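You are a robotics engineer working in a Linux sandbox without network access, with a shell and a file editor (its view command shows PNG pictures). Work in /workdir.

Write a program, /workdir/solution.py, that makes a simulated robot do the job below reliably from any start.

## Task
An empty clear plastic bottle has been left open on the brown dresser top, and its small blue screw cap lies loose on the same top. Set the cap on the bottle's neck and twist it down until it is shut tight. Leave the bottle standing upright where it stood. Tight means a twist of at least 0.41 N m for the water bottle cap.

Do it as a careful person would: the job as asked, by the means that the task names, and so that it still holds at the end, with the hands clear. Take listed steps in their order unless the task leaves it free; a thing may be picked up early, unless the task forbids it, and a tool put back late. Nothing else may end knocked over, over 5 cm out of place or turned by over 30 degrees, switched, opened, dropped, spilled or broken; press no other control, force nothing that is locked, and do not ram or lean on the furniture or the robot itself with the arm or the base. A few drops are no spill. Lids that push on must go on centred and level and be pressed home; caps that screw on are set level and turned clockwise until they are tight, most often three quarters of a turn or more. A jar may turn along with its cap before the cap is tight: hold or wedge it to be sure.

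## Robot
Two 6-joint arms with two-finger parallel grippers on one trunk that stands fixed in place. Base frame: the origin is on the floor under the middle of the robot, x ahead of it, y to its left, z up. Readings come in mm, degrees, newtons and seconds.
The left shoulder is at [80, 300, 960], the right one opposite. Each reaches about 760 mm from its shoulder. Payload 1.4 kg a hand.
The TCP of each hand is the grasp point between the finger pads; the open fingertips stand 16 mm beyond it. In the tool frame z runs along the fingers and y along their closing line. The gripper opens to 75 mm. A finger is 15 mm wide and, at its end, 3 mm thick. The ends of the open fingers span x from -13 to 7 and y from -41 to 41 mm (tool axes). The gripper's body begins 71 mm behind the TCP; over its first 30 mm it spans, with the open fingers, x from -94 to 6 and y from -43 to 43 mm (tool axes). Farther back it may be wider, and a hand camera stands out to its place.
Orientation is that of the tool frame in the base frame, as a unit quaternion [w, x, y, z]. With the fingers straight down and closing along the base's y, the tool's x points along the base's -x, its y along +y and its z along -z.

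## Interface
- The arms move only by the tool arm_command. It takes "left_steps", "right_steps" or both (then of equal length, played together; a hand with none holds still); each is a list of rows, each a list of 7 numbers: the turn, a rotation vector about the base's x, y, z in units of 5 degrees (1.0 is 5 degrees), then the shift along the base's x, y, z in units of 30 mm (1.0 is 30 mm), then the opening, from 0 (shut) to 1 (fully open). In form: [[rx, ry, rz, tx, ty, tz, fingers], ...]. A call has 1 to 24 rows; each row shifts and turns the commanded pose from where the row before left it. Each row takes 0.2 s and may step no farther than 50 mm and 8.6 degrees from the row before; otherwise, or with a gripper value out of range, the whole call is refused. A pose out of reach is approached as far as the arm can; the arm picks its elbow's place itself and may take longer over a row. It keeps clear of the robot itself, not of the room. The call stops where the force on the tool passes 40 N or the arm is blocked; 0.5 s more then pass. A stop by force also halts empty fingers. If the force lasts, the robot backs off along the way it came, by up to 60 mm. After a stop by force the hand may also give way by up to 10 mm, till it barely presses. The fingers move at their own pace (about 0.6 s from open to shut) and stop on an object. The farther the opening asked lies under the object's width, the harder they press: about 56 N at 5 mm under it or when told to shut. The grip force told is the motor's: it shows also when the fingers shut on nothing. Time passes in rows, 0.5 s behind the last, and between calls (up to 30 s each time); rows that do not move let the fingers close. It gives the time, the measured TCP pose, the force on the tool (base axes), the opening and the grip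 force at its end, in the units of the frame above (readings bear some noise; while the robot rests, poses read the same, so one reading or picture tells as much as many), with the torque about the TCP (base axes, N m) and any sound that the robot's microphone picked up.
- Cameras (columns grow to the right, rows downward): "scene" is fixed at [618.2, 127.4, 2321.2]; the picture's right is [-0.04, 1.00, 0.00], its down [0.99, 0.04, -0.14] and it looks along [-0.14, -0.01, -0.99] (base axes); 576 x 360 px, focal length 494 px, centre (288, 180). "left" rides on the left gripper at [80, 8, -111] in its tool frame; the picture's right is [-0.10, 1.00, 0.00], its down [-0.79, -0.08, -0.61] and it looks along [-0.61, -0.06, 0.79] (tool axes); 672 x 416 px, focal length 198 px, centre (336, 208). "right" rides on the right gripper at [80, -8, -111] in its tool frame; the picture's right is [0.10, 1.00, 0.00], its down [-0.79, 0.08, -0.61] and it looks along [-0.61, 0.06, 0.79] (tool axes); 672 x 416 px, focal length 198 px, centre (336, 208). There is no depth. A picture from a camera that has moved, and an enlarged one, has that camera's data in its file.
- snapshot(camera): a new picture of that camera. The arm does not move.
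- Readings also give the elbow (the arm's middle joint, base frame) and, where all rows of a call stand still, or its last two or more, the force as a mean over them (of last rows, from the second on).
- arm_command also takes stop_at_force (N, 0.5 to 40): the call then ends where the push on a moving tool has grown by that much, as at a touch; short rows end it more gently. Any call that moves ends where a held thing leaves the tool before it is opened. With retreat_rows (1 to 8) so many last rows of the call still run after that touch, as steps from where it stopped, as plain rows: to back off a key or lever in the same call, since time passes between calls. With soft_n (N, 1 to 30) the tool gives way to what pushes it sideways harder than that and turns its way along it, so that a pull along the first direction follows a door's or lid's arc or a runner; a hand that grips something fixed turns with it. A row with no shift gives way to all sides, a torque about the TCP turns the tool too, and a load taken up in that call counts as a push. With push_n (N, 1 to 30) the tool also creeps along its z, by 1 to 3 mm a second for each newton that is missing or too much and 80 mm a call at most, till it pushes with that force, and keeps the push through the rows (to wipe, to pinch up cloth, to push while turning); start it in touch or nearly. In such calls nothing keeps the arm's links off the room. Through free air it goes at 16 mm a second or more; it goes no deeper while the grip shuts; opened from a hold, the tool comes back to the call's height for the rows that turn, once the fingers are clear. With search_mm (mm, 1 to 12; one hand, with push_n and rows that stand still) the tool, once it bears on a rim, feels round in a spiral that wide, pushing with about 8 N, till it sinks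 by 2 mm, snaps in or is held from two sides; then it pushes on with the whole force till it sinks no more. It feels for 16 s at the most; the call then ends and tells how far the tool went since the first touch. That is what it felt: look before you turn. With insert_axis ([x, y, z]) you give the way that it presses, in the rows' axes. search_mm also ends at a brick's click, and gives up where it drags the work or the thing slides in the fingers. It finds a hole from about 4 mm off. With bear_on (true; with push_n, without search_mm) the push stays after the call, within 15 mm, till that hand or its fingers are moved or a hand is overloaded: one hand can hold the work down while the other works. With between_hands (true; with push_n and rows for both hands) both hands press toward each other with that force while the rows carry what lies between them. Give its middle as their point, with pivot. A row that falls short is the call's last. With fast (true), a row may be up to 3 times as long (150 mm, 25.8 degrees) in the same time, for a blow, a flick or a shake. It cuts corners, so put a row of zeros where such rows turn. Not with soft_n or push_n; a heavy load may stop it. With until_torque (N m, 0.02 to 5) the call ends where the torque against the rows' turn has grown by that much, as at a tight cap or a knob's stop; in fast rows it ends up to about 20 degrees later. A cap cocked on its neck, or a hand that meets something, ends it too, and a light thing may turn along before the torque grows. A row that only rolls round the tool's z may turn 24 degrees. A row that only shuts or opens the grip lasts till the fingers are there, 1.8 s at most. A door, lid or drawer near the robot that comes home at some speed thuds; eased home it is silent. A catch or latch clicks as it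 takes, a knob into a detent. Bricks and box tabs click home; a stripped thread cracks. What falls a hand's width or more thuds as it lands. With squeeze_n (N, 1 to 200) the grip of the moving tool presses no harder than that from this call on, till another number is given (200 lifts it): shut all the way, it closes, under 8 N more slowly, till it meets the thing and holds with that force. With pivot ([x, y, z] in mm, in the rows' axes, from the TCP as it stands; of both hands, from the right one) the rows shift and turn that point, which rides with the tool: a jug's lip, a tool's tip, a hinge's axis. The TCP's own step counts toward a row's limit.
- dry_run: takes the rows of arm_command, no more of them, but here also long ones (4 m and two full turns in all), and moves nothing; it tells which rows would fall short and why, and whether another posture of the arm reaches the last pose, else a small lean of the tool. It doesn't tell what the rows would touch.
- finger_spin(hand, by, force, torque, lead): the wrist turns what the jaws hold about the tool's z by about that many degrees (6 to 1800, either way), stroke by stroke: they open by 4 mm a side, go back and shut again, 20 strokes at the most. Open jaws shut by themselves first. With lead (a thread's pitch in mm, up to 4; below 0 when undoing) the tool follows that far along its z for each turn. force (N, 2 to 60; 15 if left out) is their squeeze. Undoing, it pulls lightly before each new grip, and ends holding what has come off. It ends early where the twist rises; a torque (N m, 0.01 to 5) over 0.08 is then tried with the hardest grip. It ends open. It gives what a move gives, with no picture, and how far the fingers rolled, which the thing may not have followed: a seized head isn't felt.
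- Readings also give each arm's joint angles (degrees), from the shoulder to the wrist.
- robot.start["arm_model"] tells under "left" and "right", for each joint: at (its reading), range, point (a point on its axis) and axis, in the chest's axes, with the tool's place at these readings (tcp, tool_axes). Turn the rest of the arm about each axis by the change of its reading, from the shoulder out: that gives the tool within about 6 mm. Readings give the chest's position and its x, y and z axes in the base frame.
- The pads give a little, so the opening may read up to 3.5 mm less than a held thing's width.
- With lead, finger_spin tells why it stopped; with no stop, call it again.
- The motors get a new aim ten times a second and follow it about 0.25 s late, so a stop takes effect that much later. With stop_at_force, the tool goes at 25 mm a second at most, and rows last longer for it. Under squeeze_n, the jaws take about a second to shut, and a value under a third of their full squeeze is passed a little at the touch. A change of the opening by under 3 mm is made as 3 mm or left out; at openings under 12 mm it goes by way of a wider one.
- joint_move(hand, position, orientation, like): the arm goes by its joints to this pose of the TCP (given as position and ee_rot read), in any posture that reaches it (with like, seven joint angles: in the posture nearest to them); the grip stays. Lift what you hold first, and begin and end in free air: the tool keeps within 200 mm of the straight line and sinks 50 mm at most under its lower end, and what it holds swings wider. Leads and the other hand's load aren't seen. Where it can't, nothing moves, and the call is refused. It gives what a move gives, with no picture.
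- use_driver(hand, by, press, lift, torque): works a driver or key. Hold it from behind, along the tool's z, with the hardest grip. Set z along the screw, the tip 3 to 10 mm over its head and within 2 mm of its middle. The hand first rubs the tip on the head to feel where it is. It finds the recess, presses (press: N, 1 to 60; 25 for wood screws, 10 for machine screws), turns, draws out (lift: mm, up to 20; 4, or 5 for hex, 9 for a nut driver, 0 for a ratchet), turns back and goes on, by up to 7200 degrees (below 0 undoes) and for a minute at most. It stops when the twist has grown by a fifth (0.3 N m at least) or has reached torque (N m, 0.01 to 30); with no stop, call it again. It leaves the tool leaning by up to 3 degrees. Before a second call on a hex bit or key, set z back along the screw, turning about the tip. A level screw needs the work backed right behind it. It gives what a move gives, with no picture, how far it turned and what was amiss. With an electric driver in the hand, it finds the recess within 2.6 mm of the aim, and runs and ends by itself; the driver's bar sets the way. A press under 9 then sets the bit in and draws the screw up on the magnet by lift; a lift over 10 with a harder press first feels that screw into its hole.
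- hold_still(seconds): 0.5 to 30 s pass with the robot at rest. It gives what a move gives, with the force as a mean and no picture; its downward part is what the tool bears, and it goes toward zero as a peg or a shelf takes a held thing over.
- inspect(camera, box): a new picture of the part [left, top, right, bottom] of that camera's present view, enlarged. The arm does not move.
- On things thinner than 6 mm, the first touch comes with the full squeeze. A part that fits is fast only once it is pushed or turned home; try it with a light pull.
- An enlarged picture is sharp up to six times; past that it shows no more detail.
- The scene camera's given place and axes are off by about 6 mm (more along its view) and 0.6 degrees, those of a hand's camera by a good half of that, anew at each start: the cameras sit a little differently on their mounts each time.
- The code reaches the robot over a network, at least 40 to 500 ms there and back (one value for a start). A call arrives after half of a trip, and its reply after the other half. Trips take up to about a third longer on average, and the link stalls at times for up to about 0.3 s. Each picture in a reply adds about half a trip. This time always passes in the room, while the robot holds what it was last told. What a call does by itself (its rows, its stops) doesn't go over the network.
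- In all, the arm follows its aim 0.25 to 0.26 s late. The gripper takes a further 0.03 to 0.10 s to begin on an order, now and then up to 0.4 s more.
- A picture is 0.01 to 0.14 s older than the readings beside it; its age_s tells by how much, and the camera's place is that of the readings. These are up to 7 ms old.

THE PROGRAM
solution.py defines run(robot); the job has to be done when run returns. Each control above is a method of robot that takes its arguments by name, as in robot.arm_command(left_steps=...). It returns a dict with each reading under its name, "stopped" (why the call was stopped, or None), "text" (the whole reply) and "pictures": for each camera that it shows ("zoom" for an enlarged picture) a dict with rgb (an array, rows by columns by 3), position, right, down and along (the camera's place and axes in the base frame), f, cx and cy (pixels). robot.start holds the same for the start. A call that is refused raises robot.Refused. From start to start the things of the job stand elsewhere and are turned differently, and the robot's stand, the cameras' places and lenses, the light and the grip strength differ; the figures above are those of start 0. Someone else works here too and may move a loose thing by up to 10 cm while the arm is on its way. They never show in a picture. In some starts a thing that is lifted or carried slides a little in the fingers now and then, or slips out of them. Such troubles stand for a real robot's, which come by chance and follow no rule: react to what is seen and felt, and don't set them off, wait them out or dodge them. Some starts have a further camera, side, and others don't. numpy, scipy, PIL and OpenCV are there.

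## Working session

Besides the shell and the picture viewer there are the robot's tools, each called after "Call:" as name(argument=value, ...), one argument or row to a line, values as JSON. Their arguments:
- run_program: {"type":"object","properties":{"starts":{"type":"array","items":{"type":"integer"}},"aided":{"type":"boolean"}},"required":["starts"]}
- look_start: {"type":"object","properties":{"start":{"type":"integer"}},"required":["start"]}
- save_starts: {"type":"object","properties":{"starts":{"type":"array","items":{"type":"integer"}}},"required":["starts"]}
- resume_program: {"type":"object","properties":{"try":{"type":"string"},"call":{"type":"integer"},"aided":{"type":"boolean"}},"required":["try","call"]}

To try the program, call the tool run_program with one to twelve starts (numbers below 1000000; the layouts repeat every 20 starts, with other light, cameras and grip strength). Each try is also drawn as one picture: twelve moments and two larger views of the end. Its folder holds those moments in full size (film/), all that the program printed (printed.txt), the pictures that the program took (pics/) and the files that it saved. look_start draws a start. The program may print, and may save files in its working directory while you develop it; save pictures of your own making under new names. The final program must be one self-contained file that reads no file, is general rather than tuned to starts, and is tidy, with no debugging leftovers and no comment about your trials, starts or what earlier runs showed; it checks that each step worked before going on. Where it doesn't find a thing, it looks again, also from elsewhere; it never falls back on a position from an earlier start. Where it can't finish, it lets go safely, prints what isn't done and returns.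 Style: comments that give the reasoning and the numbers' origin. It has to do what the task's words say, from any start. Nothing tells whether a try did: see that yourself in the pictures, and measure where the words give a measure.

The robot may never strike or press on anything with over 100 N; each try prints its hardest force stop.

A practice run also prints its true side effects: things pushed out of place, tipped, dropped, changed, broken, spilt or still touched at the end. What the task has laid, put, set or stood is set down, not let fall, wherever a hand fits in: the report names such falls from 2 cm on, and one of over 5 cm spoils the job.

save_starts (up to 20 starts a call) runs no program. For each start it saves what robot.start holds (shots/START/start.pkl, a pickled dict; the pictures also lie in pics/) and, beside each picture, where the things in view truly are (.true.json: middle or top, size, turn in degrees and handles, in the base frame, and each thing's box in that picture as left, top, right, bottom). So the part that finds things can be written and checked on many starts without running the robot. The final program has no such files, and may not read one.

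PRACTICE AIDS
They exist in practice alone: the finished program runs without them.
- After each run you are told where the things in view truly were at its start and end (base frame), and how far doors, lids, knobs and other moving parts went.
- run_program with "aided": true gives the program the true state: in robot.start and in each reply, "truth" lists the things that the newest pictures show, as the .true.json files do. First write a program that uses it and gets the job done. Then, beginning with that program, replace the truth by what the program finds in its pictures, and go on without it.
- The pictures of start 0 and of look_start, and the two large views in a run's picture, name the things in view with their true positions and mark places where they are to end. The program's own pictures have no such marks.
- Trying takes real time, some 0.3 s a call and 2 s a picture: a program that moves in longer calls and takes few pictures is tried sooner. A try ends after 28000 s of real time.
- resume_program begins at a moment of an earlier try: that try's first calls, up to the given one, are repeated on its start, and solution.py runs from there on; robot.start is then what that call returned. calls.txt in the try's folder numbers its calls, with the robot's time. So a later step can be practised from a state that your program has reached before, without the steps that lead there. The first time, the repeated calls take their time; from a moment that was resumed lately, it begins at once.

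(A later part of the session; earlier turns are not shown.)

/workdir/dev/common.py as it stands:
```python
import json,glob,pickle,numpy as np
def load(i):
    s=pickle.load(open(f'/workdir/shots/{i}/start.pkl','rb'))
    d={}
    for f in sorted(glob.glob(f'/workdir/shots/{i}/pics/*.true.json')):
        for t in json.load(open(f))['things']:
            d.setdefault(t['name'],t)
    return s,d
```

View /workdir/dev/m0.png

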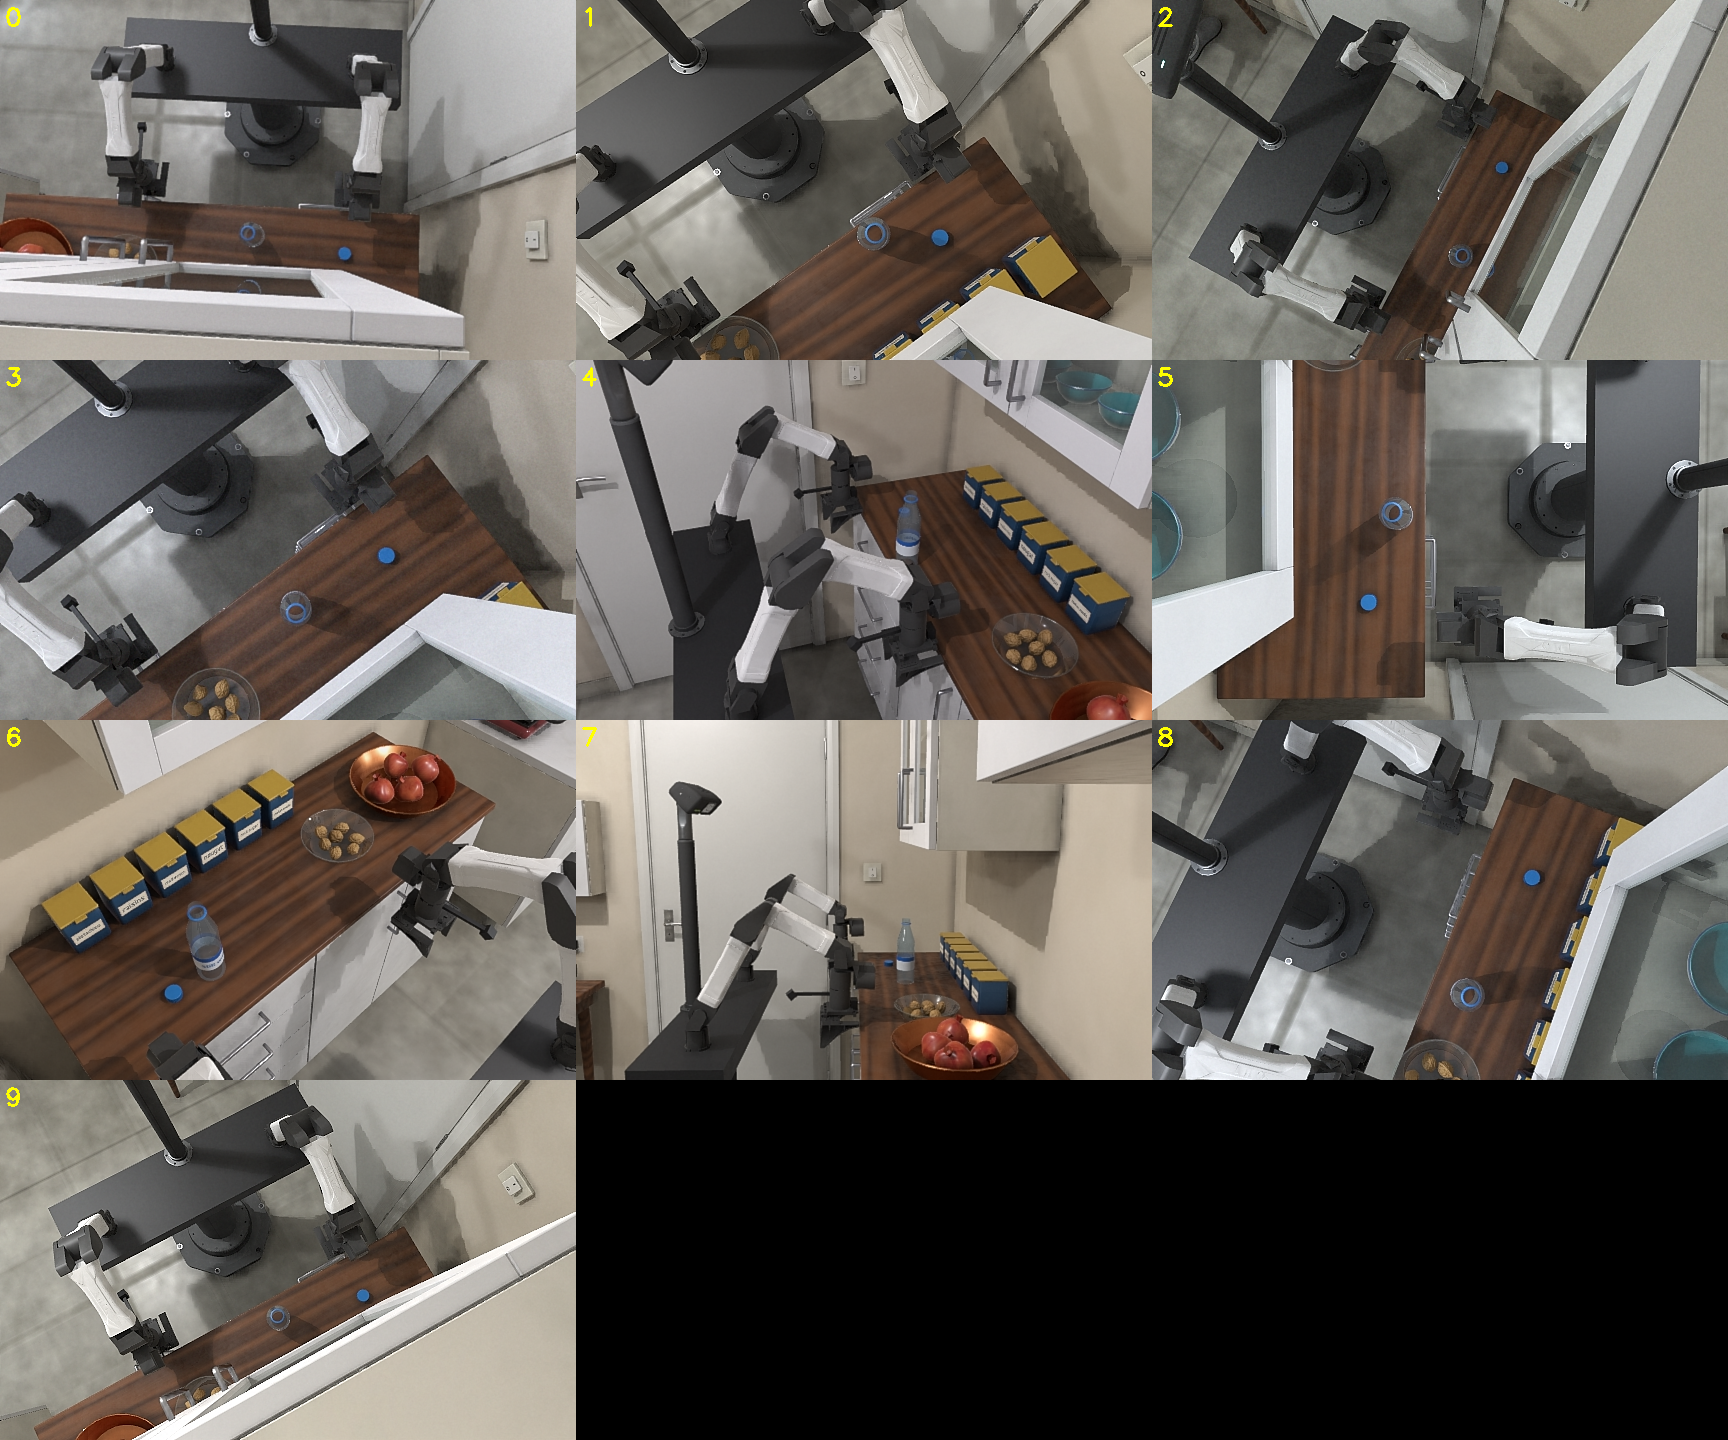

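View /workdir/dev/m1.png

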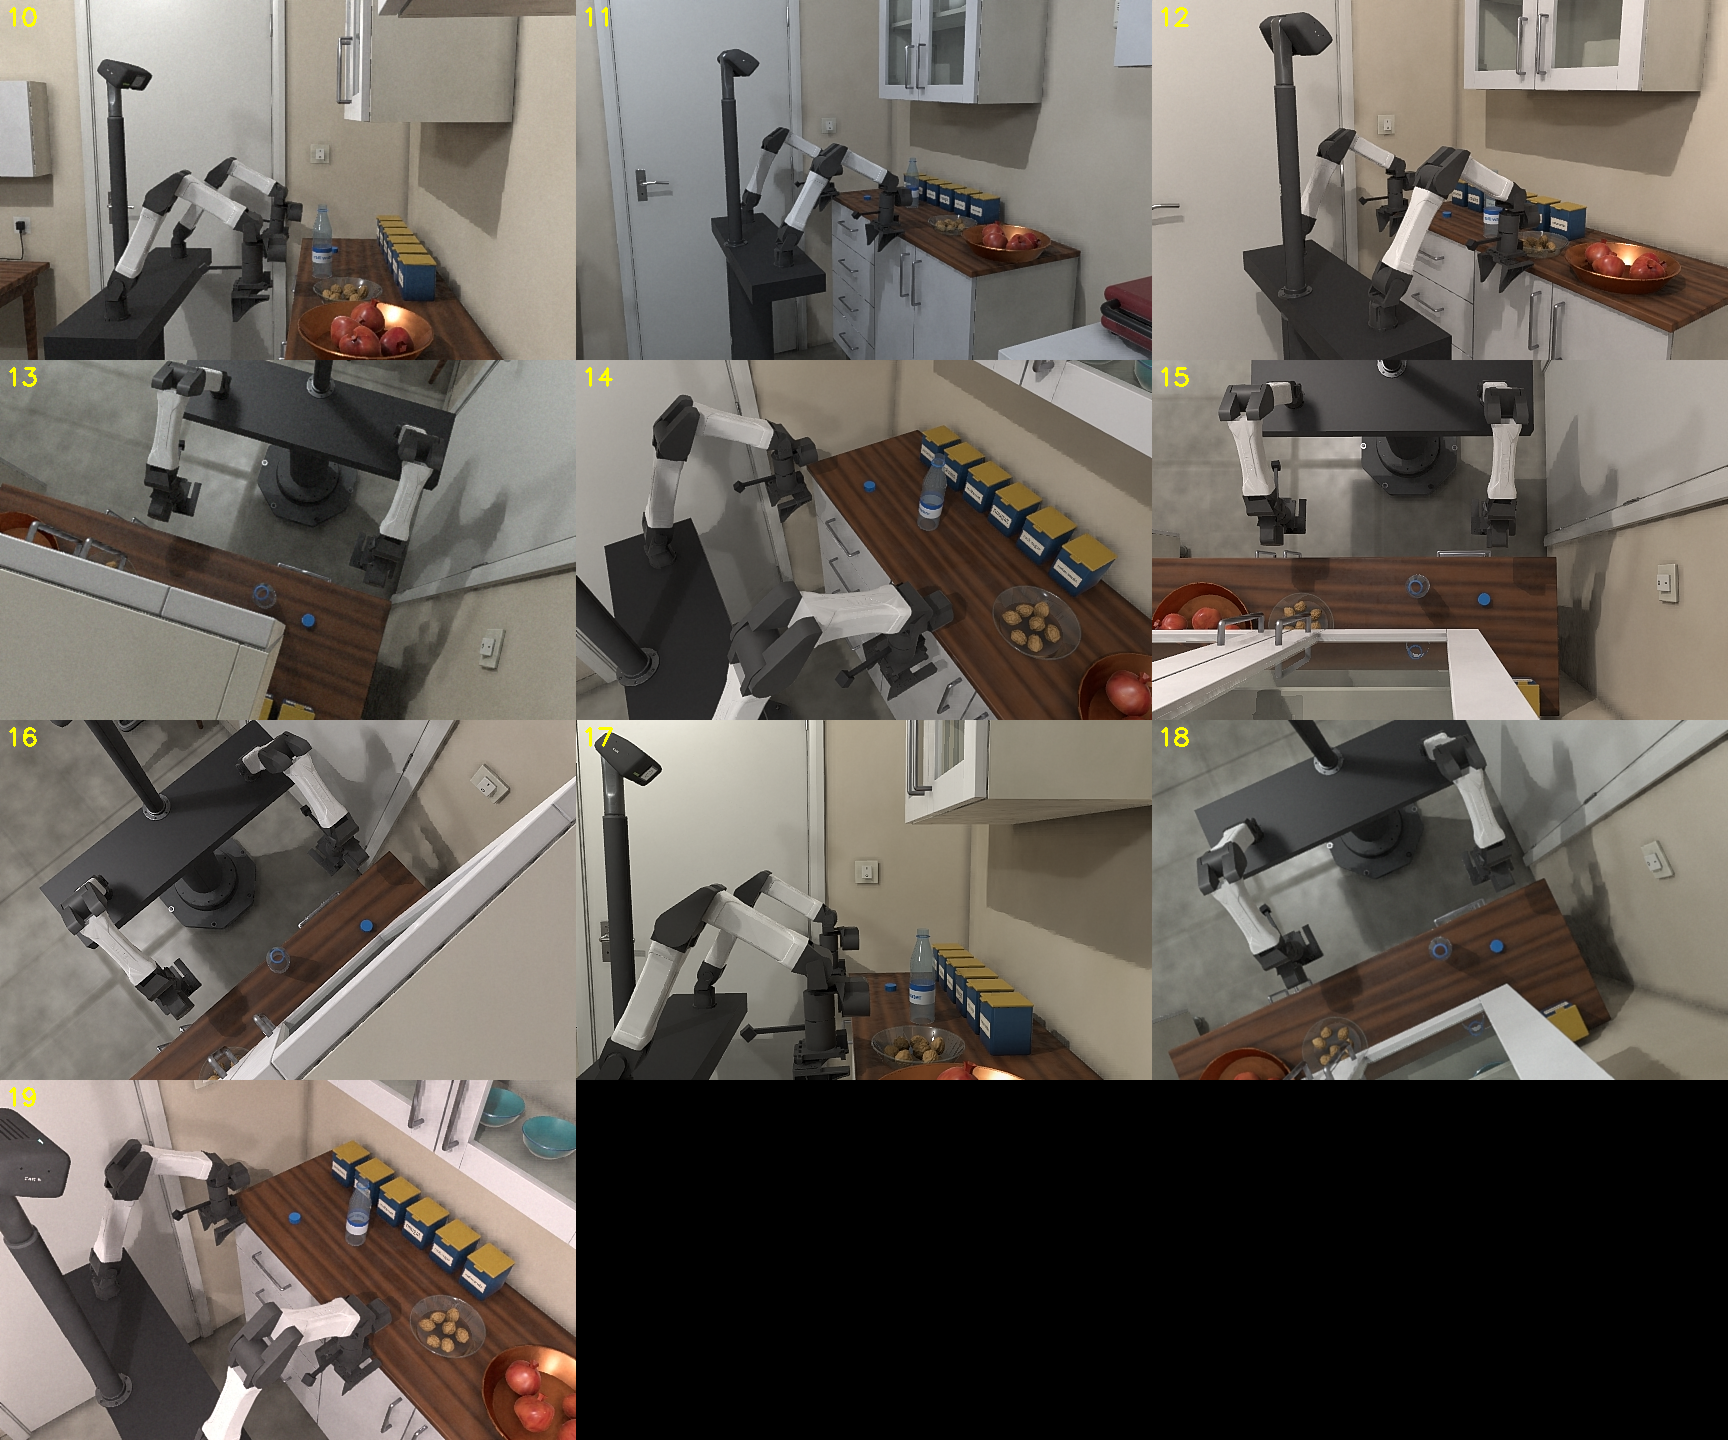

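```bash
cd /workdir/dev; cat > kin.py <<'E'
import numpy as np
from scipy.spatial.transform import Rotation as Rot
from scipy.optimize import least_squares
class Kin:
    def __init__(s,m,chest):
        s.at=np.array(m['at']);s.rng=np.array(m['range']);s.pt=np.array(m['point'])+chest
        s.ax=np.array(m['axis']);s.tcp=np.array(m['tcp'])+chest;s.R=Rot.from_matrix(np.array(m['tool_axes']).T).as_matrix()
        s.idx=[0,1,3,4,5,6]
    def fk(s,q,pts=False):
        R=np.eye(3);t=np.zeros(3);P=[]
        for i in s.idx:
            P.append(R@s.pt[i]+t)
            a=s.ax[i]/np.linalg.norm(s.ax[i]);Ri=Rot.from_rotvec(a*np.radians(q[i]-s.at[i])).as_matrix()
            t=t+R@(s.pt[i]-Ri@s.pt[i]);R=R@Ri
        return (R@s.tcp+t,R@s.R,np.array(P)) if pts else (R@s.tcp+t,R@s.R)
    def ik(s,p,R,q0=None,m=0):
        q0=s.at if q0 is None else np.array(q0,float)
        lo,hi=s.rng[s.idx,0]+m,s.rng[s.idx,1]-m
        def full(x):
            q=np.zeros(7);q[s.idx]=x;return q
        def f(x):
            pp,RR=s.fk(full(x));return np.r_[pp-p,200*Rot.from_matrix(RR@R.T).as_rotvec()]
        r=least_squares(f,np.clip(q0[s.idx],lo+.1,hi-.1),bounds=(lo,hi))
        return full(r.x),np.linalg.norm(r.fun)
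def tool(yaw,tilt,roll=0):
    # tilt 0: straight down; 90: horizontal towards yaw
    return (Rot.from_euler('z',yaw,degrees=True)*Rot.from_euler('y',-tilt,degrees=True)).as_matrix()@np.diag([-1.,1,-1])@Rot.from_euler('z',roll,degrees=True).as_matrix()
E
python3 -c "
from common import *;from kin import *
np.set_printoptions(precision=1,suppress=True,linewidth=150)
s,d=load(0)
K={h:Kin(s['arm_model'][h],np.array(s['chest position'])) for h in ('left','right')}
L,R=K['left'],K['right']
def rad(h,p): return np.degrees(np.arctan2(p[1]-(300 if h=='left' else -300),p[0]-60))
for p in [(620,270,930),(670,170,930),(720,170,930)]:
  for t in (0,20,30,35,40,45,50,55):
    q,e=L.ik(np.array(p),tool(rad('left',p),t));print('cap',p,t,q,round(e,1))
for p in [(533,107,1137),(584,16,1137),(741,6,1137)]:
  for t in (0,45,60,75,90,100):
    q,e=L.ik(np.array(p),tool(rad('left',p),t));print('neck',p,t,q,round(e,1))
for p in [(533,107,1040),(629,-103,1040),(667,127,1040),(741,6,1040)]:
  for t in (60,75,90,100):
    q,e=R.ik(np.array(p),tool(rad('right',p),t));print('body',p,t,q,round(e,1))
"
python3 -c "
from common import *
for i in (1,8,5,10):
  s,d=load(i)
  for k,v in d.items():
    if 'tin' in k or 'bowl' in k: print(i,k,v['centre'],v.get('size'),v.get('foot_top_z'))
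"
```

```text
cap (620, 270, 930) 0 [ 3.1 67.7  0.  13.8 83.3 90.  -0. ] 70.3
cap (620, 270, 930) 20 [ 3.1 66.8  0.  13.8 75.7 90.  -0. ] 17.0
cap (620, 270, 930) 30 [ 3.1 52.6  0.  42.1 55.3 90.  -0. ] 0.0
cap (620, 270, 930) 35 [ 3.1 45.1  0.  57.4 42.5 90.  -0. ] 0.0
cap (620, 270, 930) 40 [ 3.1 39.7  0.  68.7 31.5 90.  -0. ] 0.0
cap (620, 270, 930) 45 [ 3.  35.6  0.  78.1 21.3 90.  -0. ] 0.0
cap (620, 270, 930) 50 [ 3.  32.4  0.  86.3 11.3 90.  -0. ] 0.0
cap (620, 270, 930) 55 [ 3.  30.   0.  93.5  1.6 90.  -0. ] 0.0
cap (670, 170, 930) 0 [12.  69.2  0.  13.8 73.2 90.  -0. ] 107.9
cap (670, 170, 930) 20 [12.  69.   0.  13.8 65.3 90.  -0. ] 54.0
cap (670, 170, 930) 30 [12.  69.1  0.  13.8 61.2 90.  -0. ] 27.0
cap (670, 170, 930) 35 [12.  69.2  0.  13.8 59.1 90.  -0. ] 13.5
cap (670, 170, 930) 40 [12.  69.3  0.  13.8 56.9 90.  -0. ] 0.0
cap (670, 170, 930) 45 [12.  53.9  0.  46.4 34.7 90.  -0. ] 0.0
cap (670, 170, 930) 50 [12.  48.1  0.  59.8 22.1 90.  -0. ] 0.0
cap (670, 170, 930) 55 [12.  44.2  0.  69.9 10.9 90.  -0. ] 0.0
cap (720, 170, 930) 0 [11.1 70.7  0.  13.8 65.2 90.  -0. ] 137.1
cap (720, 170, 930) 20 [11.1 71.   0.  13.8 56.9 90.  -0. ] 83.2
cap (720, 170, 930) 30 [11.1 71.3  0.  13.8 52.6 90.  -0. ] 56.4
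cap (720, 170, 930) 35 [11.1 71.5  0.  13.8 50.3 90.  -0. ] 43.1
cap (720, 170, 930) 40 [11.1 71.8  0.  13.8 48.  90.  -0. ] 29.8
cap (720, 170, 930) 45 [11.1 72.1  0.  13.8 45.5 90.  -0. ] 16.6
cap (720, 170, 930) 50 [11.1 72.5  0.  13.8 43.  90.  -0. ] 3.5
cap (720, 170, 930) 55 [11.1 60.3  0.  40.5 24.2 90.  -0. ] 0.0
neck (533, 107, 1137) 0 [22.2 41.5  0.  23.7 88.  90.  -0. ] 120.0
neck (533, 107, 1137) 45 [22.2 43.   0.  13.8 78.2 90.  -0. ] 0.2
neck (533, 107, 1137) 60 [22.2 14.4  0.  71.1 34.6 90.  -0. ] 0.0
neck (533, 107, 1137) 75 [22.2  4.1  0.  95.6  5.4 90.  -0. ] 0.0
neck (533, 107, 1137) 90 [ 22.2   0.5   0.  113.1 -23.6  90.    0. ] 0.0
neck (533, 107, 1137) 100 [ 22.2   2.    0.  121.5 -43.5  90.    0. ] 0.0
neck (584, 16, 1137) 0 [28.4 49.9  0.  13.8 81.3 90.  -0. ] 160.2
neck (584, 16, 1137) 45 [28.4 49.   0.  13.8 63.5 90.  -0. ] 39.2
neck (584, 16, 1137) 60 [28.4 44.4  0.  23.9 51.8 90.  -0. ] 0.0
neck (584, 16, 1137) 75 [28.4 23.7  0.  70.9 10.4 90.  -0. ] 0.0
neck (584, 16, 1137) 90 [ 28.4  18.8   0.   91.5 -20.3  90.    0. ] 0.0
neck (584, 16, 1137) 100 [ 28.4  19.8   0.  100.  -39.8  90.    0. ] 0.0
neck (741, 6, 1137) 0 [23.3 57.3  0.  13.8 57.2 90.  -0. ] 234.8
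neck (741, 6, 1137) 45 [23.3 59.4  0.  13.8 37.5 90.  -0. ] 116.1
neck (741, 6, 1137) 60 [23.3 60.9  0.  13.8 29.6 90.  -0. ] 78.5
neck (741, 6, 1137) 75 [23.3 62.9  0.  13.8 20.3 90.   0. ] 42.9
neck (741, 6, 1137) 90 [23.3 66.   0.  13.8  8.5 90.   0. ] 11.2
neck (741, 6, 1137) 100 [ 23.3  60.7   0.   31.9 -12.5  90.    0. ] 0.0
body (533, 107, 1040) 60 [40.7 39.6  0.  56.3 24.1 90.  -0. ] 0.0
body (533, 107, 1040) 75 [40.7 30.7  0.  82.7 -8.4 90.   0. ] 0.0
body (533, 107, 1040) 90 [ 40.7  30.5   0.   97.5 -38.   90.    0. ] 0.0
body (533, 107, 1040) 100 [ 40.7  34.1   0.  102.5 -56.7  90.    0. ] 0.0
body (629, -103, 1040) 60 [19.1 33.2  0.  66.7 20.1 90.   0. ] 0.0
body (629, -103, 1040) 75 [ 19.1  25.8   0.   90.1 -10.9  90.    0. ] 0.0
body (629, -103, 1040) 90 [ 19.1  26.2   0.  104.2 -40.4  90.    0. ] 0.0
body (629, -103, 1040) 100 [ 19.1  30.2   0.  109.1 -59.3  90.    0. ] 0.0
body (667, 127, 1040) 60 [35.1 68.2  0.  13.7 28.3 90.   0. ] 48.9
body (667, 127, 1040) 75 [35.1 70.6  0.  13.7 18.1 90.   0. ] 13.9
body (667, 127, 1040) 90 [ 35.1  60.5   0.   44.6 -15.1  90.    0. ] 0.0
body (667, 127, 1040) 100 [ 35.1  60.7   0.   53.9 -34.6  90.    0. ] 0.0
body (741, 6, 1040) 60 [24.2 68.6  0.  13.7 27.4 90.   0. ] 51.8
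body (741, 6, 1040) 75 [24.2 71.   0.  13.7 17.2 90.   0. ] 17.1
body (741, 6, 1040) 90 [ 24.2  62.5   0.   40.8 -13.3  90.    0. ] 0.0
body (741, 6, 1040) 100 [ 24.2  62.3   0.   51.  -33.2  90.    0. ] 0.0
1 nut bowl [581.0, -260.0, 940.0] [180.0, 171.0, 37.0] [922.0, 959.0]
1 pomegranate bowl [601.0, -530.0, 948.0] [280.0, 266.0, 52.0] [922.0, 974.0]
1 pistachios tin [771.0, 340.0, 972.0] [85.0, 85.0, 100.0] [922.0, 1022.0]
1 raisins tin [771.0, 230.0, 972.0] [85.0, 85.0, 100.0] [922.0, 1022.0]
8 nut bowl [636.0, -260.0, 940.0] [180.0, 171.0, 37.0] [922.0, 959.0]
8 pomegranate bowl [656.0, -530.0, 948.0] [280.0, 266.0, 52.0] [922.0, 974.0]
8 pistachios tin [826.0, 340.0, 972.0] [85.0, 85.0, 100.0] [922.0, 1022.0]
8 raisins tin [826.0, 230.0, 972.0] [85.0, 85.0, 100.0] [922.0, 1022.0]
8 melon seeds tin [826.0, -210.0, 972.0] [85.0, 85.0, 100.0] [922.0, 1022.0]
5 nut bowl [740.0, -299.0, 940.0] [180.0, 171.0, 37.0] [922.0, 959.0]
10 nut bowl [696.0, -310.0, 940.0] [180.0, 171.0, 37.0] [922.0, 959.0]
10 pomegranate bowl [716.0, -580.0, 948.0] [280.0, 266.0, 52.0] [922.0, 974.0]
```

```bash
cd /workdir/dev; cat > lib0.py <<'E'
import numpy as np, pickle, json
from scipy.spatial.transform import Rotation as Rot
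np.set_printoptions(precision=1,suppress=True,linewidth=170)
def quat2R(q): return Rot.from_quat([q[1],q[2],q[3],q[0]]).as_matrix()
def R2quat(R):
    q=Rot.from_matrix(R).as_quat(); return [float(q[3]),float(q[0]),float(q[1]),float(q[2])]
def rv(R): return np.degrees(Rot.from_matrix(R).as_rotvec())
def rot(v): return Rot.from_rotvec(np.radians(np.asarray(v,float))).as_matrix()
def tool(yaw,tilt,roll=0):
    return rot([0,0,yaw])@rot([0,-tilt,0])@np.diag([-1.,1,-1])@rot([0,0,roll])
def rad(h,p): return np.degrees(np.arctan2(p[1]-(300 if h=='left' else -300),p[0]-60))
class Bot:
    def __init__(s,robot):
        s.r=robot;s.last=robot.start
        s.cmd={h:s.pose(h) for h in('left','right')}
        s.grip={h:s.last[h+'_gripper_width']/75 for h in('left','right')}
        s.truth={}
        s.note(robot.start)
    def note(s,r):
        if 'left_position' in r: s.last=r
        t=r.get('truth')
        if t:
            for x in (t['things'] if isinstance(t,dict) else t): s.truth[x['name']]=x
        return r
    def pose(s,h): return np.array(s.last[h+'_position'],float),quat2R(s.last[h+'_ee_rot'])
    def rows(s,h,p,R,g,n):
        p0,R0=s.cmd[h]
        return [[*(rv(R@R0.T)/n/5).tolist(),*((p-p0)/n/30).tolist(),float(g)]]*n
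    def move(s,step=30,turn=6,tag='',wait=0,left=None,right=None,**kw):
        goals={h:g for h,g in(('left',left),('right',right)) if g is not None}
        G={}
        n=1
        for h,g in goals.items():
            p=s.cmd[h][0] if g[0] is None else np.array(g[0],float);R=s.cmd[h][1] if g[1] is None else g[1]
            if len(g)>2: s.grip[h]=g[2]
            G[h]=(p,R)
            n=max(n,int(np.ceil(np.linalg.norm(p-s.cmd[h][0])/step)),int(np.ceil(np.linalg.norm(rv(R@s.cmd[h][1].T))/turn)))
        rows={h:s.rows(h,*G[h],s.grip[h],n)+[[0]*6+[float(s.grip[h])]]*wait for h in G}
        for i in range(0,n+wait,24):
            r=s.note(s.r.arm_command(**{h+'_steps':v[i:i+24] for h,v in rows.items()},**kw))
            if r['stopped']: break
        for h in G:
            s.cmd[h]=G[h]
            s.show(h,tag)
            if r['stopped']: s.cmd[h]=s.pose(h)
        if r['stopped']: print('   STOP',r['stopped'])
        return r
    def show(s,h,tag=''):
        p,R=s.pose(h);r=s.last
        print(f"{tag} t={r['t']} {h[0]} p",p,'err',p-s.cmd[h][0],rv(R@s.cmd[h][1].T),'F',r[h+'_contact_force'],'M',r[h+'_moment'],'w',r[h+'_gripper_width'],r[h+'_finger_force'])
E
cat > e1.py <<'E'
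def run(robot):
    b=Bot(robot)
    print(robot.start['truth'])
    bot=np.array(b.truth['water bottle']['centre']);cap=np.array(b.truth['water bottle cap']['centre'])
    r=b.move(left=([370,300,1030],tool(0,5)),right=([370,-300,1030],tool(0,5)),tag='up')
    print(r['text']);print(list(r),list(r['pictures']))
    r=b.move(left=(None,None),right=(None,None),tag='zero')
    r=b.move(left=(None,None),right=(None,None),tag='zero')
    pl=[400,220,1150];pr=[400,-150,1150]
    r=b.move(left=(pl,tool(rad('left',pl),40)),right=(pr,tool(rad('right',pr),40)),tag='look')
    print(b.last['left_joint angles'],b.last['right_joint angles'])
    for c in('left','right','scene'): r=robot.snapshot(camera=c)
    print(r['text'],list(r))
    y=rad('left',cap);R=tool(y,45)
    b.move(left=(cap-R[:,2]*90,R),tag='precap')
    robot.snapshot(camera='left')
    r=robot.inspect(camera='left',box=[252,100,420,204]);print(r['text']);print({k:(v if k!='rgb' else v.shape) for k,v in r['pictures']['zoom'].items()})
    y=rad('right',bot);R=tool(y,85)
    g=np.array([bot[0],bot[1],1045.])
    b.move(right=(g-R[:,2]*150+[0,0,30],R),tag='prebot')
    robot.snapshot(camera='right')
    b.move(right=(g-R[:,2]*80,R),tag='prebot')
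    robot.snapshot(camera='right');robot.snapshot(camera='scene')
    print(robot.dry_run(left_steps=[[0,0,0,10,0,0,1]])['text'])
E
cat lib0.py e1.py > ../solution.py
```

```text
(no output)
```

Call:
run_program(
  starts=[17],
  aided=true,
)

```text
start 17: the program ran to its end; ended at 12 s after 16 calls; force stops 0; side effects: none; picture: runs/003_start17/film.png
truly, at the start (base frame, mm): water bottle middle [669.0, -40.0, 1033.0], turned -83.0 degrees; walnut middle [575.0, -267.0, 938.0], turned 110.0 degrees; walnut middle [592.0, -297.0, 942.0], turned 42.0 degrees; walnut middle [595.0, -226.0, 939.0], turned 123.0 degrees; nut bowl middle [624.0, -260.0, 940.0], turned -180.0 degrees; water bottle cap middle [620.0, 220.0, 930.0], turned -180.0 degrees; walnut middle [631.0, -264.0, 941.0], turned 25.0 degrees; walnut middle [633.0, -226.0, 941.0], turned -21.0 degrees; walnut middle [643.0, -295.0, 939.0], turned 60.0 degrees; walnut middle [665.0, -244.0, 942.0], turned -129.0 degrees; dresser top drawer middle [663.0, 170.0, 785.0], slid to 0.0 (shut 0.0, open 300.0); pomegranate middle [660.0, -459.0, 957.0], turned -175.0 degrees; pomegranate middle [606.0, -522.0, 953.0], turned 114.0 degrees; pomegranate bowl middle [644.0, -530.0, 948.0], turned -180.0 degrees; sideboard left door middle [520.0, -248.0, 515.0], turned to 0.0 degrees (shut 0.0, open 95.0); pomegranate middle [630.0, -613.0, 963.0], turned -76.0 degrees
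truly, at the end (base frame, mm): water bottle middle [669.0, -40.0, 1033.0], turned -83.0 degrees; water bottle cap middle [620.0, 220.0, 930.0], turned -180.0 degrees; walnut middle [595.0, -226.0, 939.0], turned 123.0 degrees; walnut middle [633.0, -226.0, 941.0], turned -21.0 degrees; walnut middle [665.0, -244.0, 942.0], turned -129.0 degrees; walnut middle [575.0, -267.0, 938.0], turned 110.0 degrees; walnut middle [631.0, -264.0, 941.0], turned 25.0 degrees; nut bowl middle [624.0, -260.0, 940.0], turned -180.0 degrees; rock sugar tin lid middle [813.0, -100.0, 1025.0], turned to -0.0 degrees (shut 0.0, open 115.0); nougat tin lid middle [813.0, 10.0, 1025.0], turned to -0.0 degrees (shut 0.0, open 115.0); dresser top drawer middle [663.0, 170.0, 785.0], slid to 0.0 (shut 0.0, open 300.0); rock sugar tin middle [814.0, -100.0, 972.0], turned -90.0 degrees; walnut middle [592.0, -297.0, 942.0], turned 42.0 degrees; walnut middle [643.0, -295.0, 939.0], turned 60.0 degrees; raisins tin lid middle [813.0, 230.0, 1025.0], turned to -0.0 degrees (shut 0.0, open 115.0); nougat tin middle [814.0, 10.0, 972.0], turned -90.0 degrees
truly, parts that move: dresser top drawer slides from 0 (shut) to 300 (open) mm: 0 at the start, 0 to 0 on the way, 0 at the end; sideboard left door turns from 0 (shut) to 95 (open) degrees: 0 at the start, 0 to 0 on the way, 0 at the end; store light switch turns from -7 (shut) to 7 (open) degrees: 7 at the start, 7 to 7 on the way, 7 at the end; raisins tin lid turns from 0 (shut) to 115 (open) degrees: -0 at the start, -0 to -0 on the way, -0 at the end; rock sugar tin lid turns from 0 (shut) to 115 (open) degrees: -0 at the start, -0 to -0 on the way, -0 at the end; melon seeds tin lid turns from 0 (shut) to 115 (open) degrees: -0 at the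 start, -0 to -0 on the way, -0 at the end; mulberries tin lid turns from 0 (shut) to 115 (open) degrees: -0 at the start, -0 to -0 on the way, -0 at the end; pistachios tin lid turns from 0 (shut) to 115 (open) degrees: -0 at the start, -0 to -0 on the way, -0 at the end
.1, 15.5, 0.0, 76.0, 84.3, 89.6, -0.3]
right_elbow: [151.0, -300.0, 1214.2]
left joints allow a turn about the tool's z of: [120.0, -120.0]
right joints allow a turn about the tool's z of: [120.0, -120.0]
chest position: [0.1, -0.1, 960.2]
chest axes: [[1.0, 0.0, 0.0], [0.0, 1.0, 0.0], [0.0, 0.0, 1.0]]
['stopped', 'text', 't', 'left_position', 'left_ee_rot', 'left_contact_force', 'left_moment', 'left_gripper_width', 'left_finger_force', 'left_joint angles', 'left_elbow', 'right_position', 'right_ee_rot', 'right_contact_force', 'right_moment', 'right_gripper_width', 'right_finger_force', 'right_joint angles', 'right_elbow', "left joints allow a turn about the tool's z of", "right joints allow a turn about the tool's z of", 'chest position', 'chest axes', 'truth', 'pictures'] []
zero t=2.4 l p [ 371.   300.9 1024.9] err [ 1.   0.9 -5.1] [ 0.1  0.6 -0.2] F [2.8, 0.9, 0.5] M [0.05, -0.03, -0.03] w 75.0 0.0
zero t=2.4 r p [ 370.9 -298.4 1025. ] err [ 0.9  1.6 -5. ] [0.4 0.8 0.5] F [0.6, 0.8, -1.5] M [-0.01, -0.06, 0.0] w 75.0 0.1
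zero t=3.2 l p [ 371.   300.9 1025. ] err [ 1.   0.9 -5. ] [ 0.1  0.6 -0.2] F [3.3, 0.6, 0.0] M [0.01, 0.02, -0.02] w 75.0 0.1
zero t=3.2 r p [ 370.9 -298.4 1025.1] err [ 0.9  1.6 -4.9] [0.4 0.8 0.5] F [-0.8, 1.3, -1.7] M [0.01, -0.05, 0.02] w 75.0 0.0
look t=5.4 l p [ 400.4  221.9 1144.7] err [ 0.4  1.9 -5.3] [-0.   1.2  0.2] F [-1.7, 1.9, -4.4] M [-0.02, -0.01, -0.02] w 75.0 0.0
look t=5.4 r p [ 400.4 -149.  1142.6] err [ 0.4  1.  -7.4] [ 0.2  1.5 -0. ] F [0.5, -0.7, -0.7] M [0.05, 0.04, 0.02] w 75.0 0.0
[12.7, 0.0, 0.0, 71.3, 69.9, 89.6, 0.0] [23.6, 5.1, 0.0, 66.4, 69.8, 89.3, 0.4]
taken ['stopped', 'text', 'taken', 'truth', 'pictures']
precap t=7.9 l p [555.2 226.5 997.9] err [-1.8 -2.5  4.3] [-0.1 -0.2 -0.6] F [-2.6, -0.4, 1.1] M [-0.03, 0.07, -0.02] w 75.0 0.1
4.00 times; it has an f, cx and cy of its own
{'position': array([ 422.9,  254.8, 1019.3]), 'right': array([0.2, 1. , 0.1]), 'down': array([ 0.1, -0.1,  1. ]), 'along': array([ 1. , -0.2, -0.1]), 'f': 789.9, 'cx': 336.0, 'cy': 432.0, 'age_s': 0.021, 'rgb': (416, 672, 3)}
prebot t=10.4 r p [ 530.9  -97.7 1092.4] err [-0.7  1.   4.3] [ 0.6 -0.2  0.2] F [0.0, 0.4, 2.6] M [-0.03, 0.12, -0.11] w 75.0 0.1
prebot t=11.7 r p [ 591.7  -71.2 1052. ] err [-4.   0.1  0. ] [0.2 0.5 0.1] F [-6.2, -2.2, -0.9] M [0.01, 0.05, -0.05] w 75.0 0.1
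left hand would fall short: row 1 (row 1: the arm is stretched; short by 182.0 mm and 0.0 degrees; no clear posture reaches the last pose from here)
```

```bash
cd /workdir/runs/003_start17; ls . pics; cat calls.txt | cut -c1-200; cat > /workdir/dev/mont.py <<'E'
import sys,cv2,numpy as np,os
out,cols=sys.argv[1],int(sys.argv[2]);W=int(os.environ.get('W',672));H=W*416//672
ims=[]
for f in sys.argv[3:]:
    im=cv2.imread(f);s=min(W/im.shape[1],H/im.shape[0]);im=cv2.resize(im,None,fx=s,fy=s,interpolation=cv2.INTER_AREA)
    c=np.zeros((H,W,3),np.uint8);c[:im.shape[0],:im.shape[1]]=im[:H,:W]
    t=f.split('/');cv2.putText(c,(t[-3][-7:]+' ' if len(t)>2 else '')+t[-1][:-4],(4,14),0,0.45,(0,255,255),1);ims.append(c)
while len(ims)%cols: ims.append(ims[0]*0)
cv2.imwrite(out,np.vstack([np.hstack(ims[i:i+cols]) for i in range(0,len(ims),cols)]))
E
python3 /workdir/dev/mont.py /workdir/dev/m.png 2 $(ls pics/*.png | grep -v 000_)
```

```text
.:
calls.txt
film
film.png
pics
printed.txt
solution.py

pics:
000_left.json
000_left.png
000_right.json
000_right.png
000_scene.json
000_scene.png
000_side.json
000_side.png
006_left.json
006_left.png
007_right.json
007_right.png
008_scene.json
008_scene.png
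010_left.json
010_left.png
011_zoom.json
011_zoom.png
013_right.json
013_right.png
016_right.json
016_right.png
017_scene.json
017_scene.png
1 1.6 s arm_command
2 2.4 s arm_command
3 3.2 s arm_command
4 5.4 s arm_command
5 5.5 s snapshot
6 5.6 s snapshot
7 5.7 s snapshot
8 7.9 s arm_command
9 8.0 s snapshot
10 8.2 s inspect
11 10.4 s arm_command
12 10.4 s snapshot
13 11.7 s arm_command
14 11.8 s snapshot
15 11.9 s snapshot
16 12.0 s dry_run
```

View /workdir/dev/m.png

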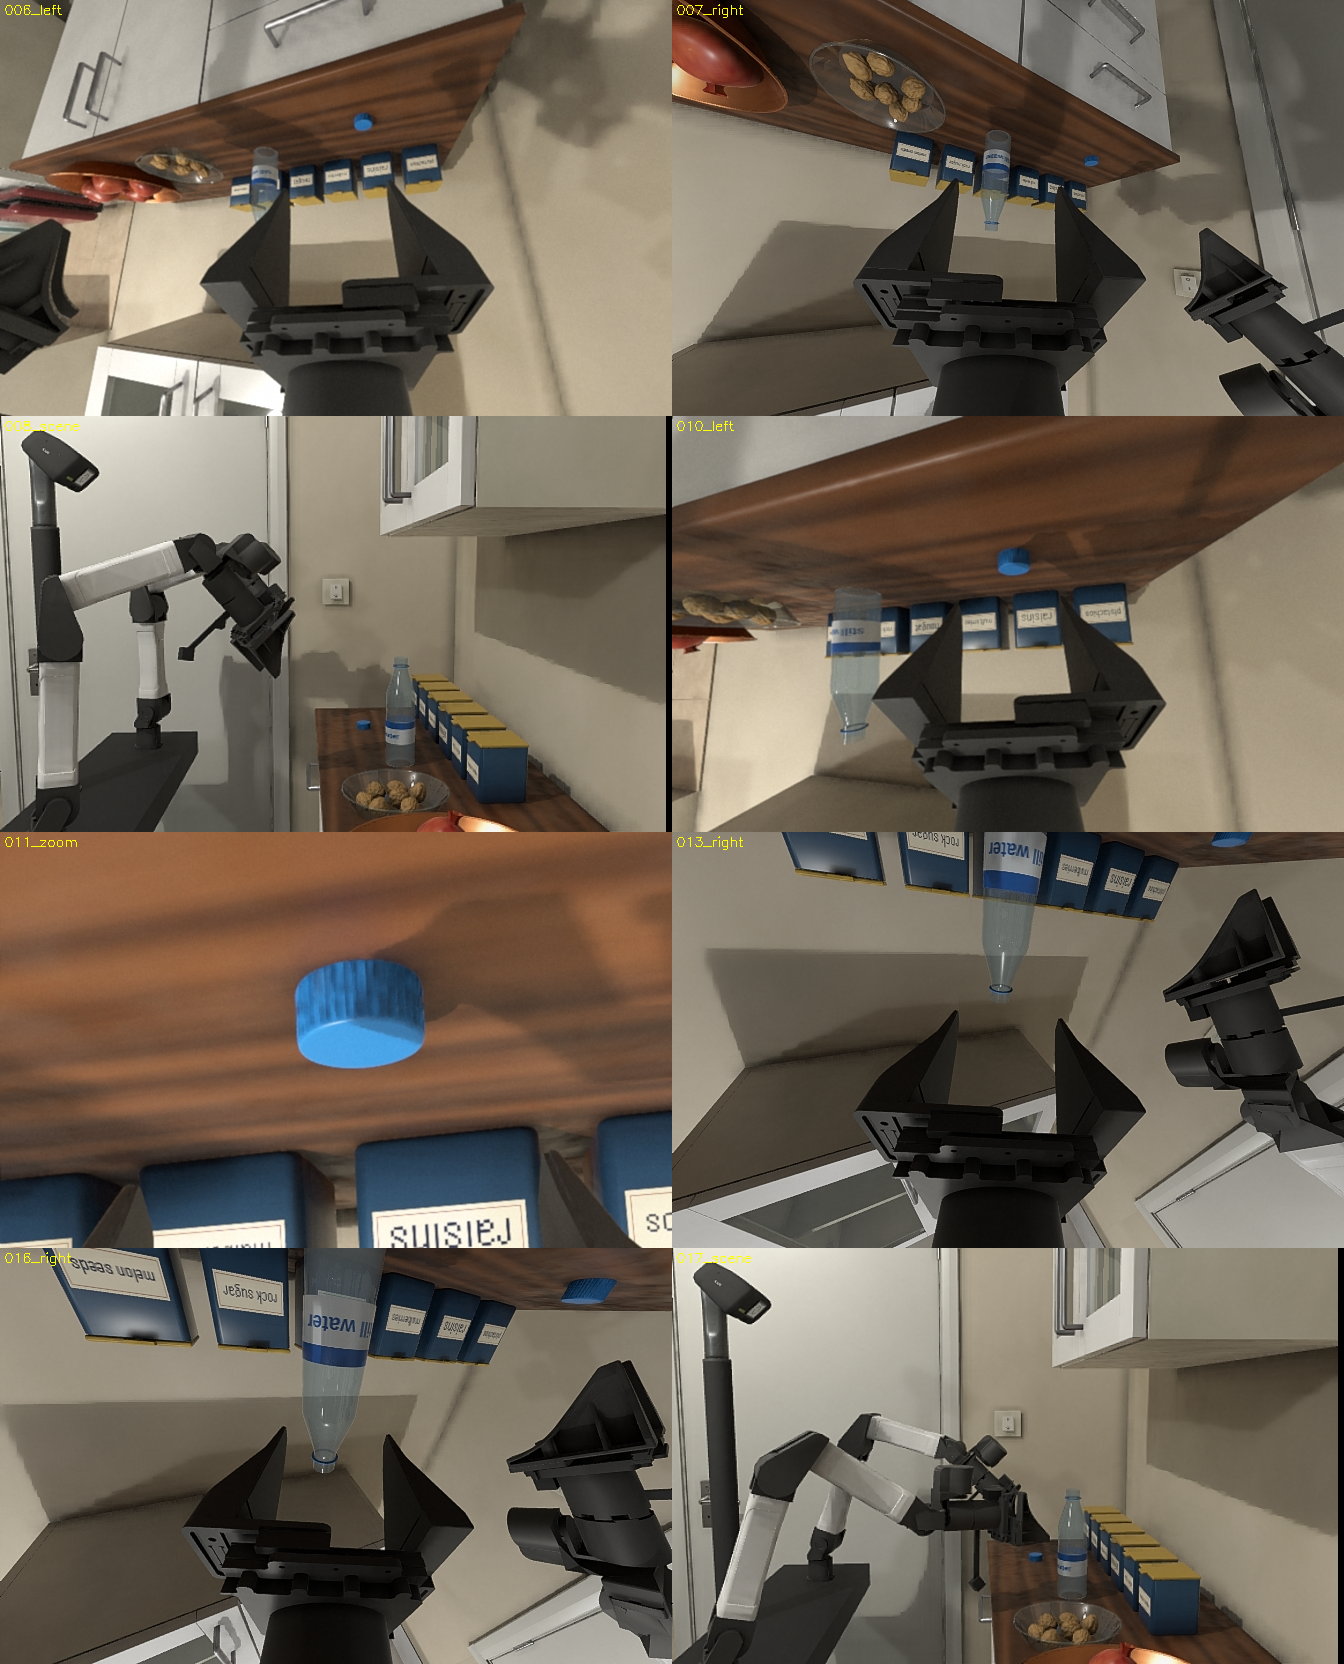

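```bash
cd /workdir/dev; cat >> lib0.py <<'E'
def proj(pic,P):
    d=np.asarray(P,float)-pic['position'];z=d@pic['along']
    return np.stack([pic['cx']+pic['f']*(d@pic['right'])/z,pic['cy']+pic['f']*(d@pic['down'])/z],-1)
def zoom(robot,cam,u,v,k):
    w,h=672/k,416/k
    l=float(np.clip(u-w/2,0,672-w));t=float(np.clip(v-h/2,0,416-h))
    return robot.inspect(camera=cam,box=[l,t,l+w,t+h])
E
cat > e2.py <<'E'
def run(robot):
    b=Bot(robot)
    bot=np.array(b.truth['water bottle']['centre']);cap=np.array(b.truth['water bottle cap']['centre'])
    def tr(r):
        b.note(r)
        for k in('water bottle','water bottle cap'): print('   ',k,{a:c for a,c in b.truth[k].items() if a not in('name','size')})
    b.move(left=([370,300,1030],tool(0,5)),right=([370,-300,1030],tool(0,5)),tag='up')
    y=rad('right',bot);R=tool(y,60);g=np.array([bot[0],bot[1],1042.])
    hz=tool(y,90)[:,2]
    b.move(right=(g-hz*130+[0,0,20],R,0),tag='prebot')
    zoom(robot,'right',336,190,6)
    b.move(right=(None,None,1),tag='open',wait=3)
    zoom(robot,'right',336,215,4)
    R=tool(y,60)
    b.move(right=(g-hz*70+[0,0,60],R),tag='prebot')
    r=robot.snapshot(camera='right');tr(r);pic=r['pictures']['right']
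    for z in (950,1020,1110):
        u,v=proj(pic,[bot[0],bot[1],z]);zoom(robot,'right',u,v,3)
    R=tool(y,88)
    b.move(right=(g-hz*70,R),tag='prebot')
    r=robot.snapshot(camera='right');tr(r)
    y=rad('left',cap);RL=tool(y,45)
    b.move(left=([450,280,1050],RL),tag='precap')
    b.move(left=(cap-RL[:,2]*50,RL),tag='precap')
    r=robot.snapshot(camera='left');tr(r);pic=r['pictures']['left'];print(proj(pic,cap))
    zoom(robot,'left',336,185,4)
E
cat lib0.py e2.py > ../solution.py
```

```text
(no output)
```

Call:
run_program(
  starts=[17],
  aided=true,
)

```text
start 17: the program ran to its end; ended at 14 s after 16 calls; force stops 0; side effects: none; picture: runs/004_start17/film.png
truly, at the start (base frame, mm): water bottle middle [669.0, -40.0, 1033.0], turned -83.0 degrees; walnut middle [575.0, -267.0, 938.0], turned 110.0 degrees; walnut middle [592.0, -297.0, 942.0], turned 42.0 degrees; walnut middle [595.0, -226.0, 939.0], turned 123.0 degrees; nut bowl middle [624.0, -260.0, 940.0], turned -180.0 degrees; water bottle cap middle [620.0, 220.0, 930.0], turned -180.0 degrees; walnut middle [631.0, -264.0, 941.0], turned 25.0 degrees; walnut middle [633.0, -226.0, 941.0], turned -21.0 degrees; walnut middle [643.0, -295.0, 939.0], turned 60.0 degrees; walnut middle [665.0, -244.0, 942.0], turned -129.0 degrees; dresser top drawer middle [663.0, 170.0, 785.0], slid to 0.0 (shut 0.0, open 300.0); pomegranate middle [660.0, -459.0, 957.0], turned -175.0 degrees; pomegranate middle [606.0, -522.0, 953.0], turned 114.0 degrees; pomegranate bowl middle [644.0, -530.0, 948.0], turned -180.0 degrees; sideboard left door middle [520.0, -248.0, 515.0], turned to 0.0 degrees (shut 0.0, open 95.0); pomegranate middle [630.0, -613.0, 963.0],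 turned -76.0 degrees
truly, at the end (base frame, mm): water bottle middle [669.0, -40.0, 1033.0], turned -83.0 degrees; water bottle cap middle [620.0, 220.0, 930.0], turned -180.0 degrees; walnut middle [595.0, -226.0, 939.0], turned 123.0 degrees; walnut middle [633.0, -226.0, 941.0], turned -21.0 degrees; dresser top drawer middle [663.0, 170.0, 785.0], slid to 0.0 (shut 0.0, open 300.0); rock sugar tin lid middle [813.0, -100.0, 1025.0], turned to -0.0 degrees (shut 0.0, open 115.0); walnut middle [665.0, -244.0, 942.0], turned -129.0 degrees; walnut middle [631.0, -264.0, 941.0], turned 25.0 degrees; nut bowl middle [624.0, -260.0, 940.0], turned -180.0 degrees; nougat tin lid middle [813.0, 10.0, 1025.0], turned to -0.0 degrees (shut 0.0, open 115.0); walnut middle [575.0, -267.0, 938.0], turned 110.0 degrees; raisins tin middle [814.0, 230.0, 972.0], turned -90.0 degrees; rock sugar tin middle [814.0, -100.0, 972.0], turned -90.0 degrees; raisins tin lid middle [813.0, 230.0, 1025.0], turned to -0.0 degrees (shut 0.0, open 115.0); nougat tin middle [814.0, 10.0, 972.0], turned -90.0 degrees; walnut middle [592.0, -297.0, 942.0], turned 42.0 degrees
truly, parts that move: dresser top drawer slides from 0 (shut) to 300 (open) mm: 0 at the start, 0 to 0 on the way, 0 at the end; sideboard left door turns from 0 (shut) to 95 (open) degrees: 0 at the start, 0 to 0 on the way, 0 at the end; store light switch turns from -7 (shut) to 7 (open) degrees: 7 at the start, 7 to 7 on the way, 7 at the end; rock sugar tin lid turns from 0 (shut) to 115 (open) degrees: -0 at the start, -0 to -0 on the way, -0 at the end; nougat tin lid turns from 0 (shut) to 115 (open) degrees: -0 at the start, -0 to -0 on the way, -0 at the end; melon seeds tin lid turns from 0 (shut) to 115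 (open) degrees: -0 at the start, -0 to -0 on the way, -0 at the end; mulberries tin lid turns from 0 (shut) to 115 (open) degrees: -0 at the start, -0 to -0 on the way, -0 at the end; raisins tin lid turns from 0 (shut) to 115 (open) degrees: -0 at the start, -0 to -0 on the way, -0 at the end
up t=1.6 l p [ 371.7  301.4 1023.4] err [ 1.7  1.4 -6.6] [ 0.2  0.8 -0.1] F [6.6, -0.3, 2.5] M [0.06, 0.05, 0.02] w 75.0 0.1
up t=1.6 r p [ 370.9 -298.3 1024.9] err [ 0.9  1.7 -5.1] [0.4 0.6 0.5] F [3.1, 0.4, -1.3] M [0.03, -0.09, 0.04] w 75.0 0.1
prebot t=4.2 r p [ 547.   -92.6 1069.4] err [-2.4 -1.6  7.4] [ 0.4 -0.1 -0.1] F [0.9, 0.2, 2.1] M [-0.01, 0.09, -0.07] w 0.0 40.1
open t=6.5 r p [ 547.4  -91.3 1066. ] err [-2.  -0.3  4. ] [ 0.4 -0.2  0. ] F [-2.4, -2.4, -0.5] M [0.03, -0.01, 0.03] w 74.6 0.0
prebot t=7.8 r p [ 603.5  -67.3 1106.9] err [-1.1  0.2  4.9] [ 0.4 -0.3  0. ] F [2.0, 0.3, 1.5] M [0.03, 0.03, -0.05] w 74.6 0.1
    water bottle {'centre': [669.0, -40.0, 1033.0], 'yaw': -83.0, 'tilt': 0, 'foot_top_z': [922.0, 1145.0]}
    water bottle cap {'centre': [620.0, 220.0, 930.0], 'yaw': -180.0, 'tilt': 0, 'foot_top_z': [922.0, 938.0]}
prebot t=9.9 r p [ 604.5  -66.  1053.3] err [-0.1  1.5 11.3] [ 0.6 -0.8  0.1] F [4.2, 1.7, 1.9] M [-0.03, 0.11, 0.07] w 74.6 0.0
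    water bottle {'centre': [669.0, -40.0, 1033.0], 'yaw': -83.0, 'tilt': 0, 'foot_top_z': [922.0, 1145.0]}
    water bottle cap {'centre': [620.0, 220.0, 930.0], 'yaw': -180.0, 'tilt': 0, 'foot_top_z': [922.0, 938.0]}
precap t=12.0 l p [ 451.1  282.3 1048.5] err [ 1.1  2.3 -1.5] [0.2 0.7 0.6] F [3.6, 0.2, 1.1] M [-0.02, 0.06, 0.08] w 75.0 0.3
precap t=13.8 l p [580.9 227.4 965.8] err [-4.1  2.4  0.4] [ 0.2  0.5 -0.4] F [-8.2, 1.9, -2.4] M [-0.02, 0.04, -0.06] w 75.0 0.1
    water bottle {'centre': [669.0, -40.0, 1033.0], 'yaw': -83.0, 'tilt': 0, 'foot_top_z': [922.0, 1145.0]}
    water bottle cap {'centre': [620.0, 220.0, 930.0], 'yaw': -180.0, 'tilt': 0, 'foot_top_z': [922.0, 938.0]}
[334.7 170.8]
```

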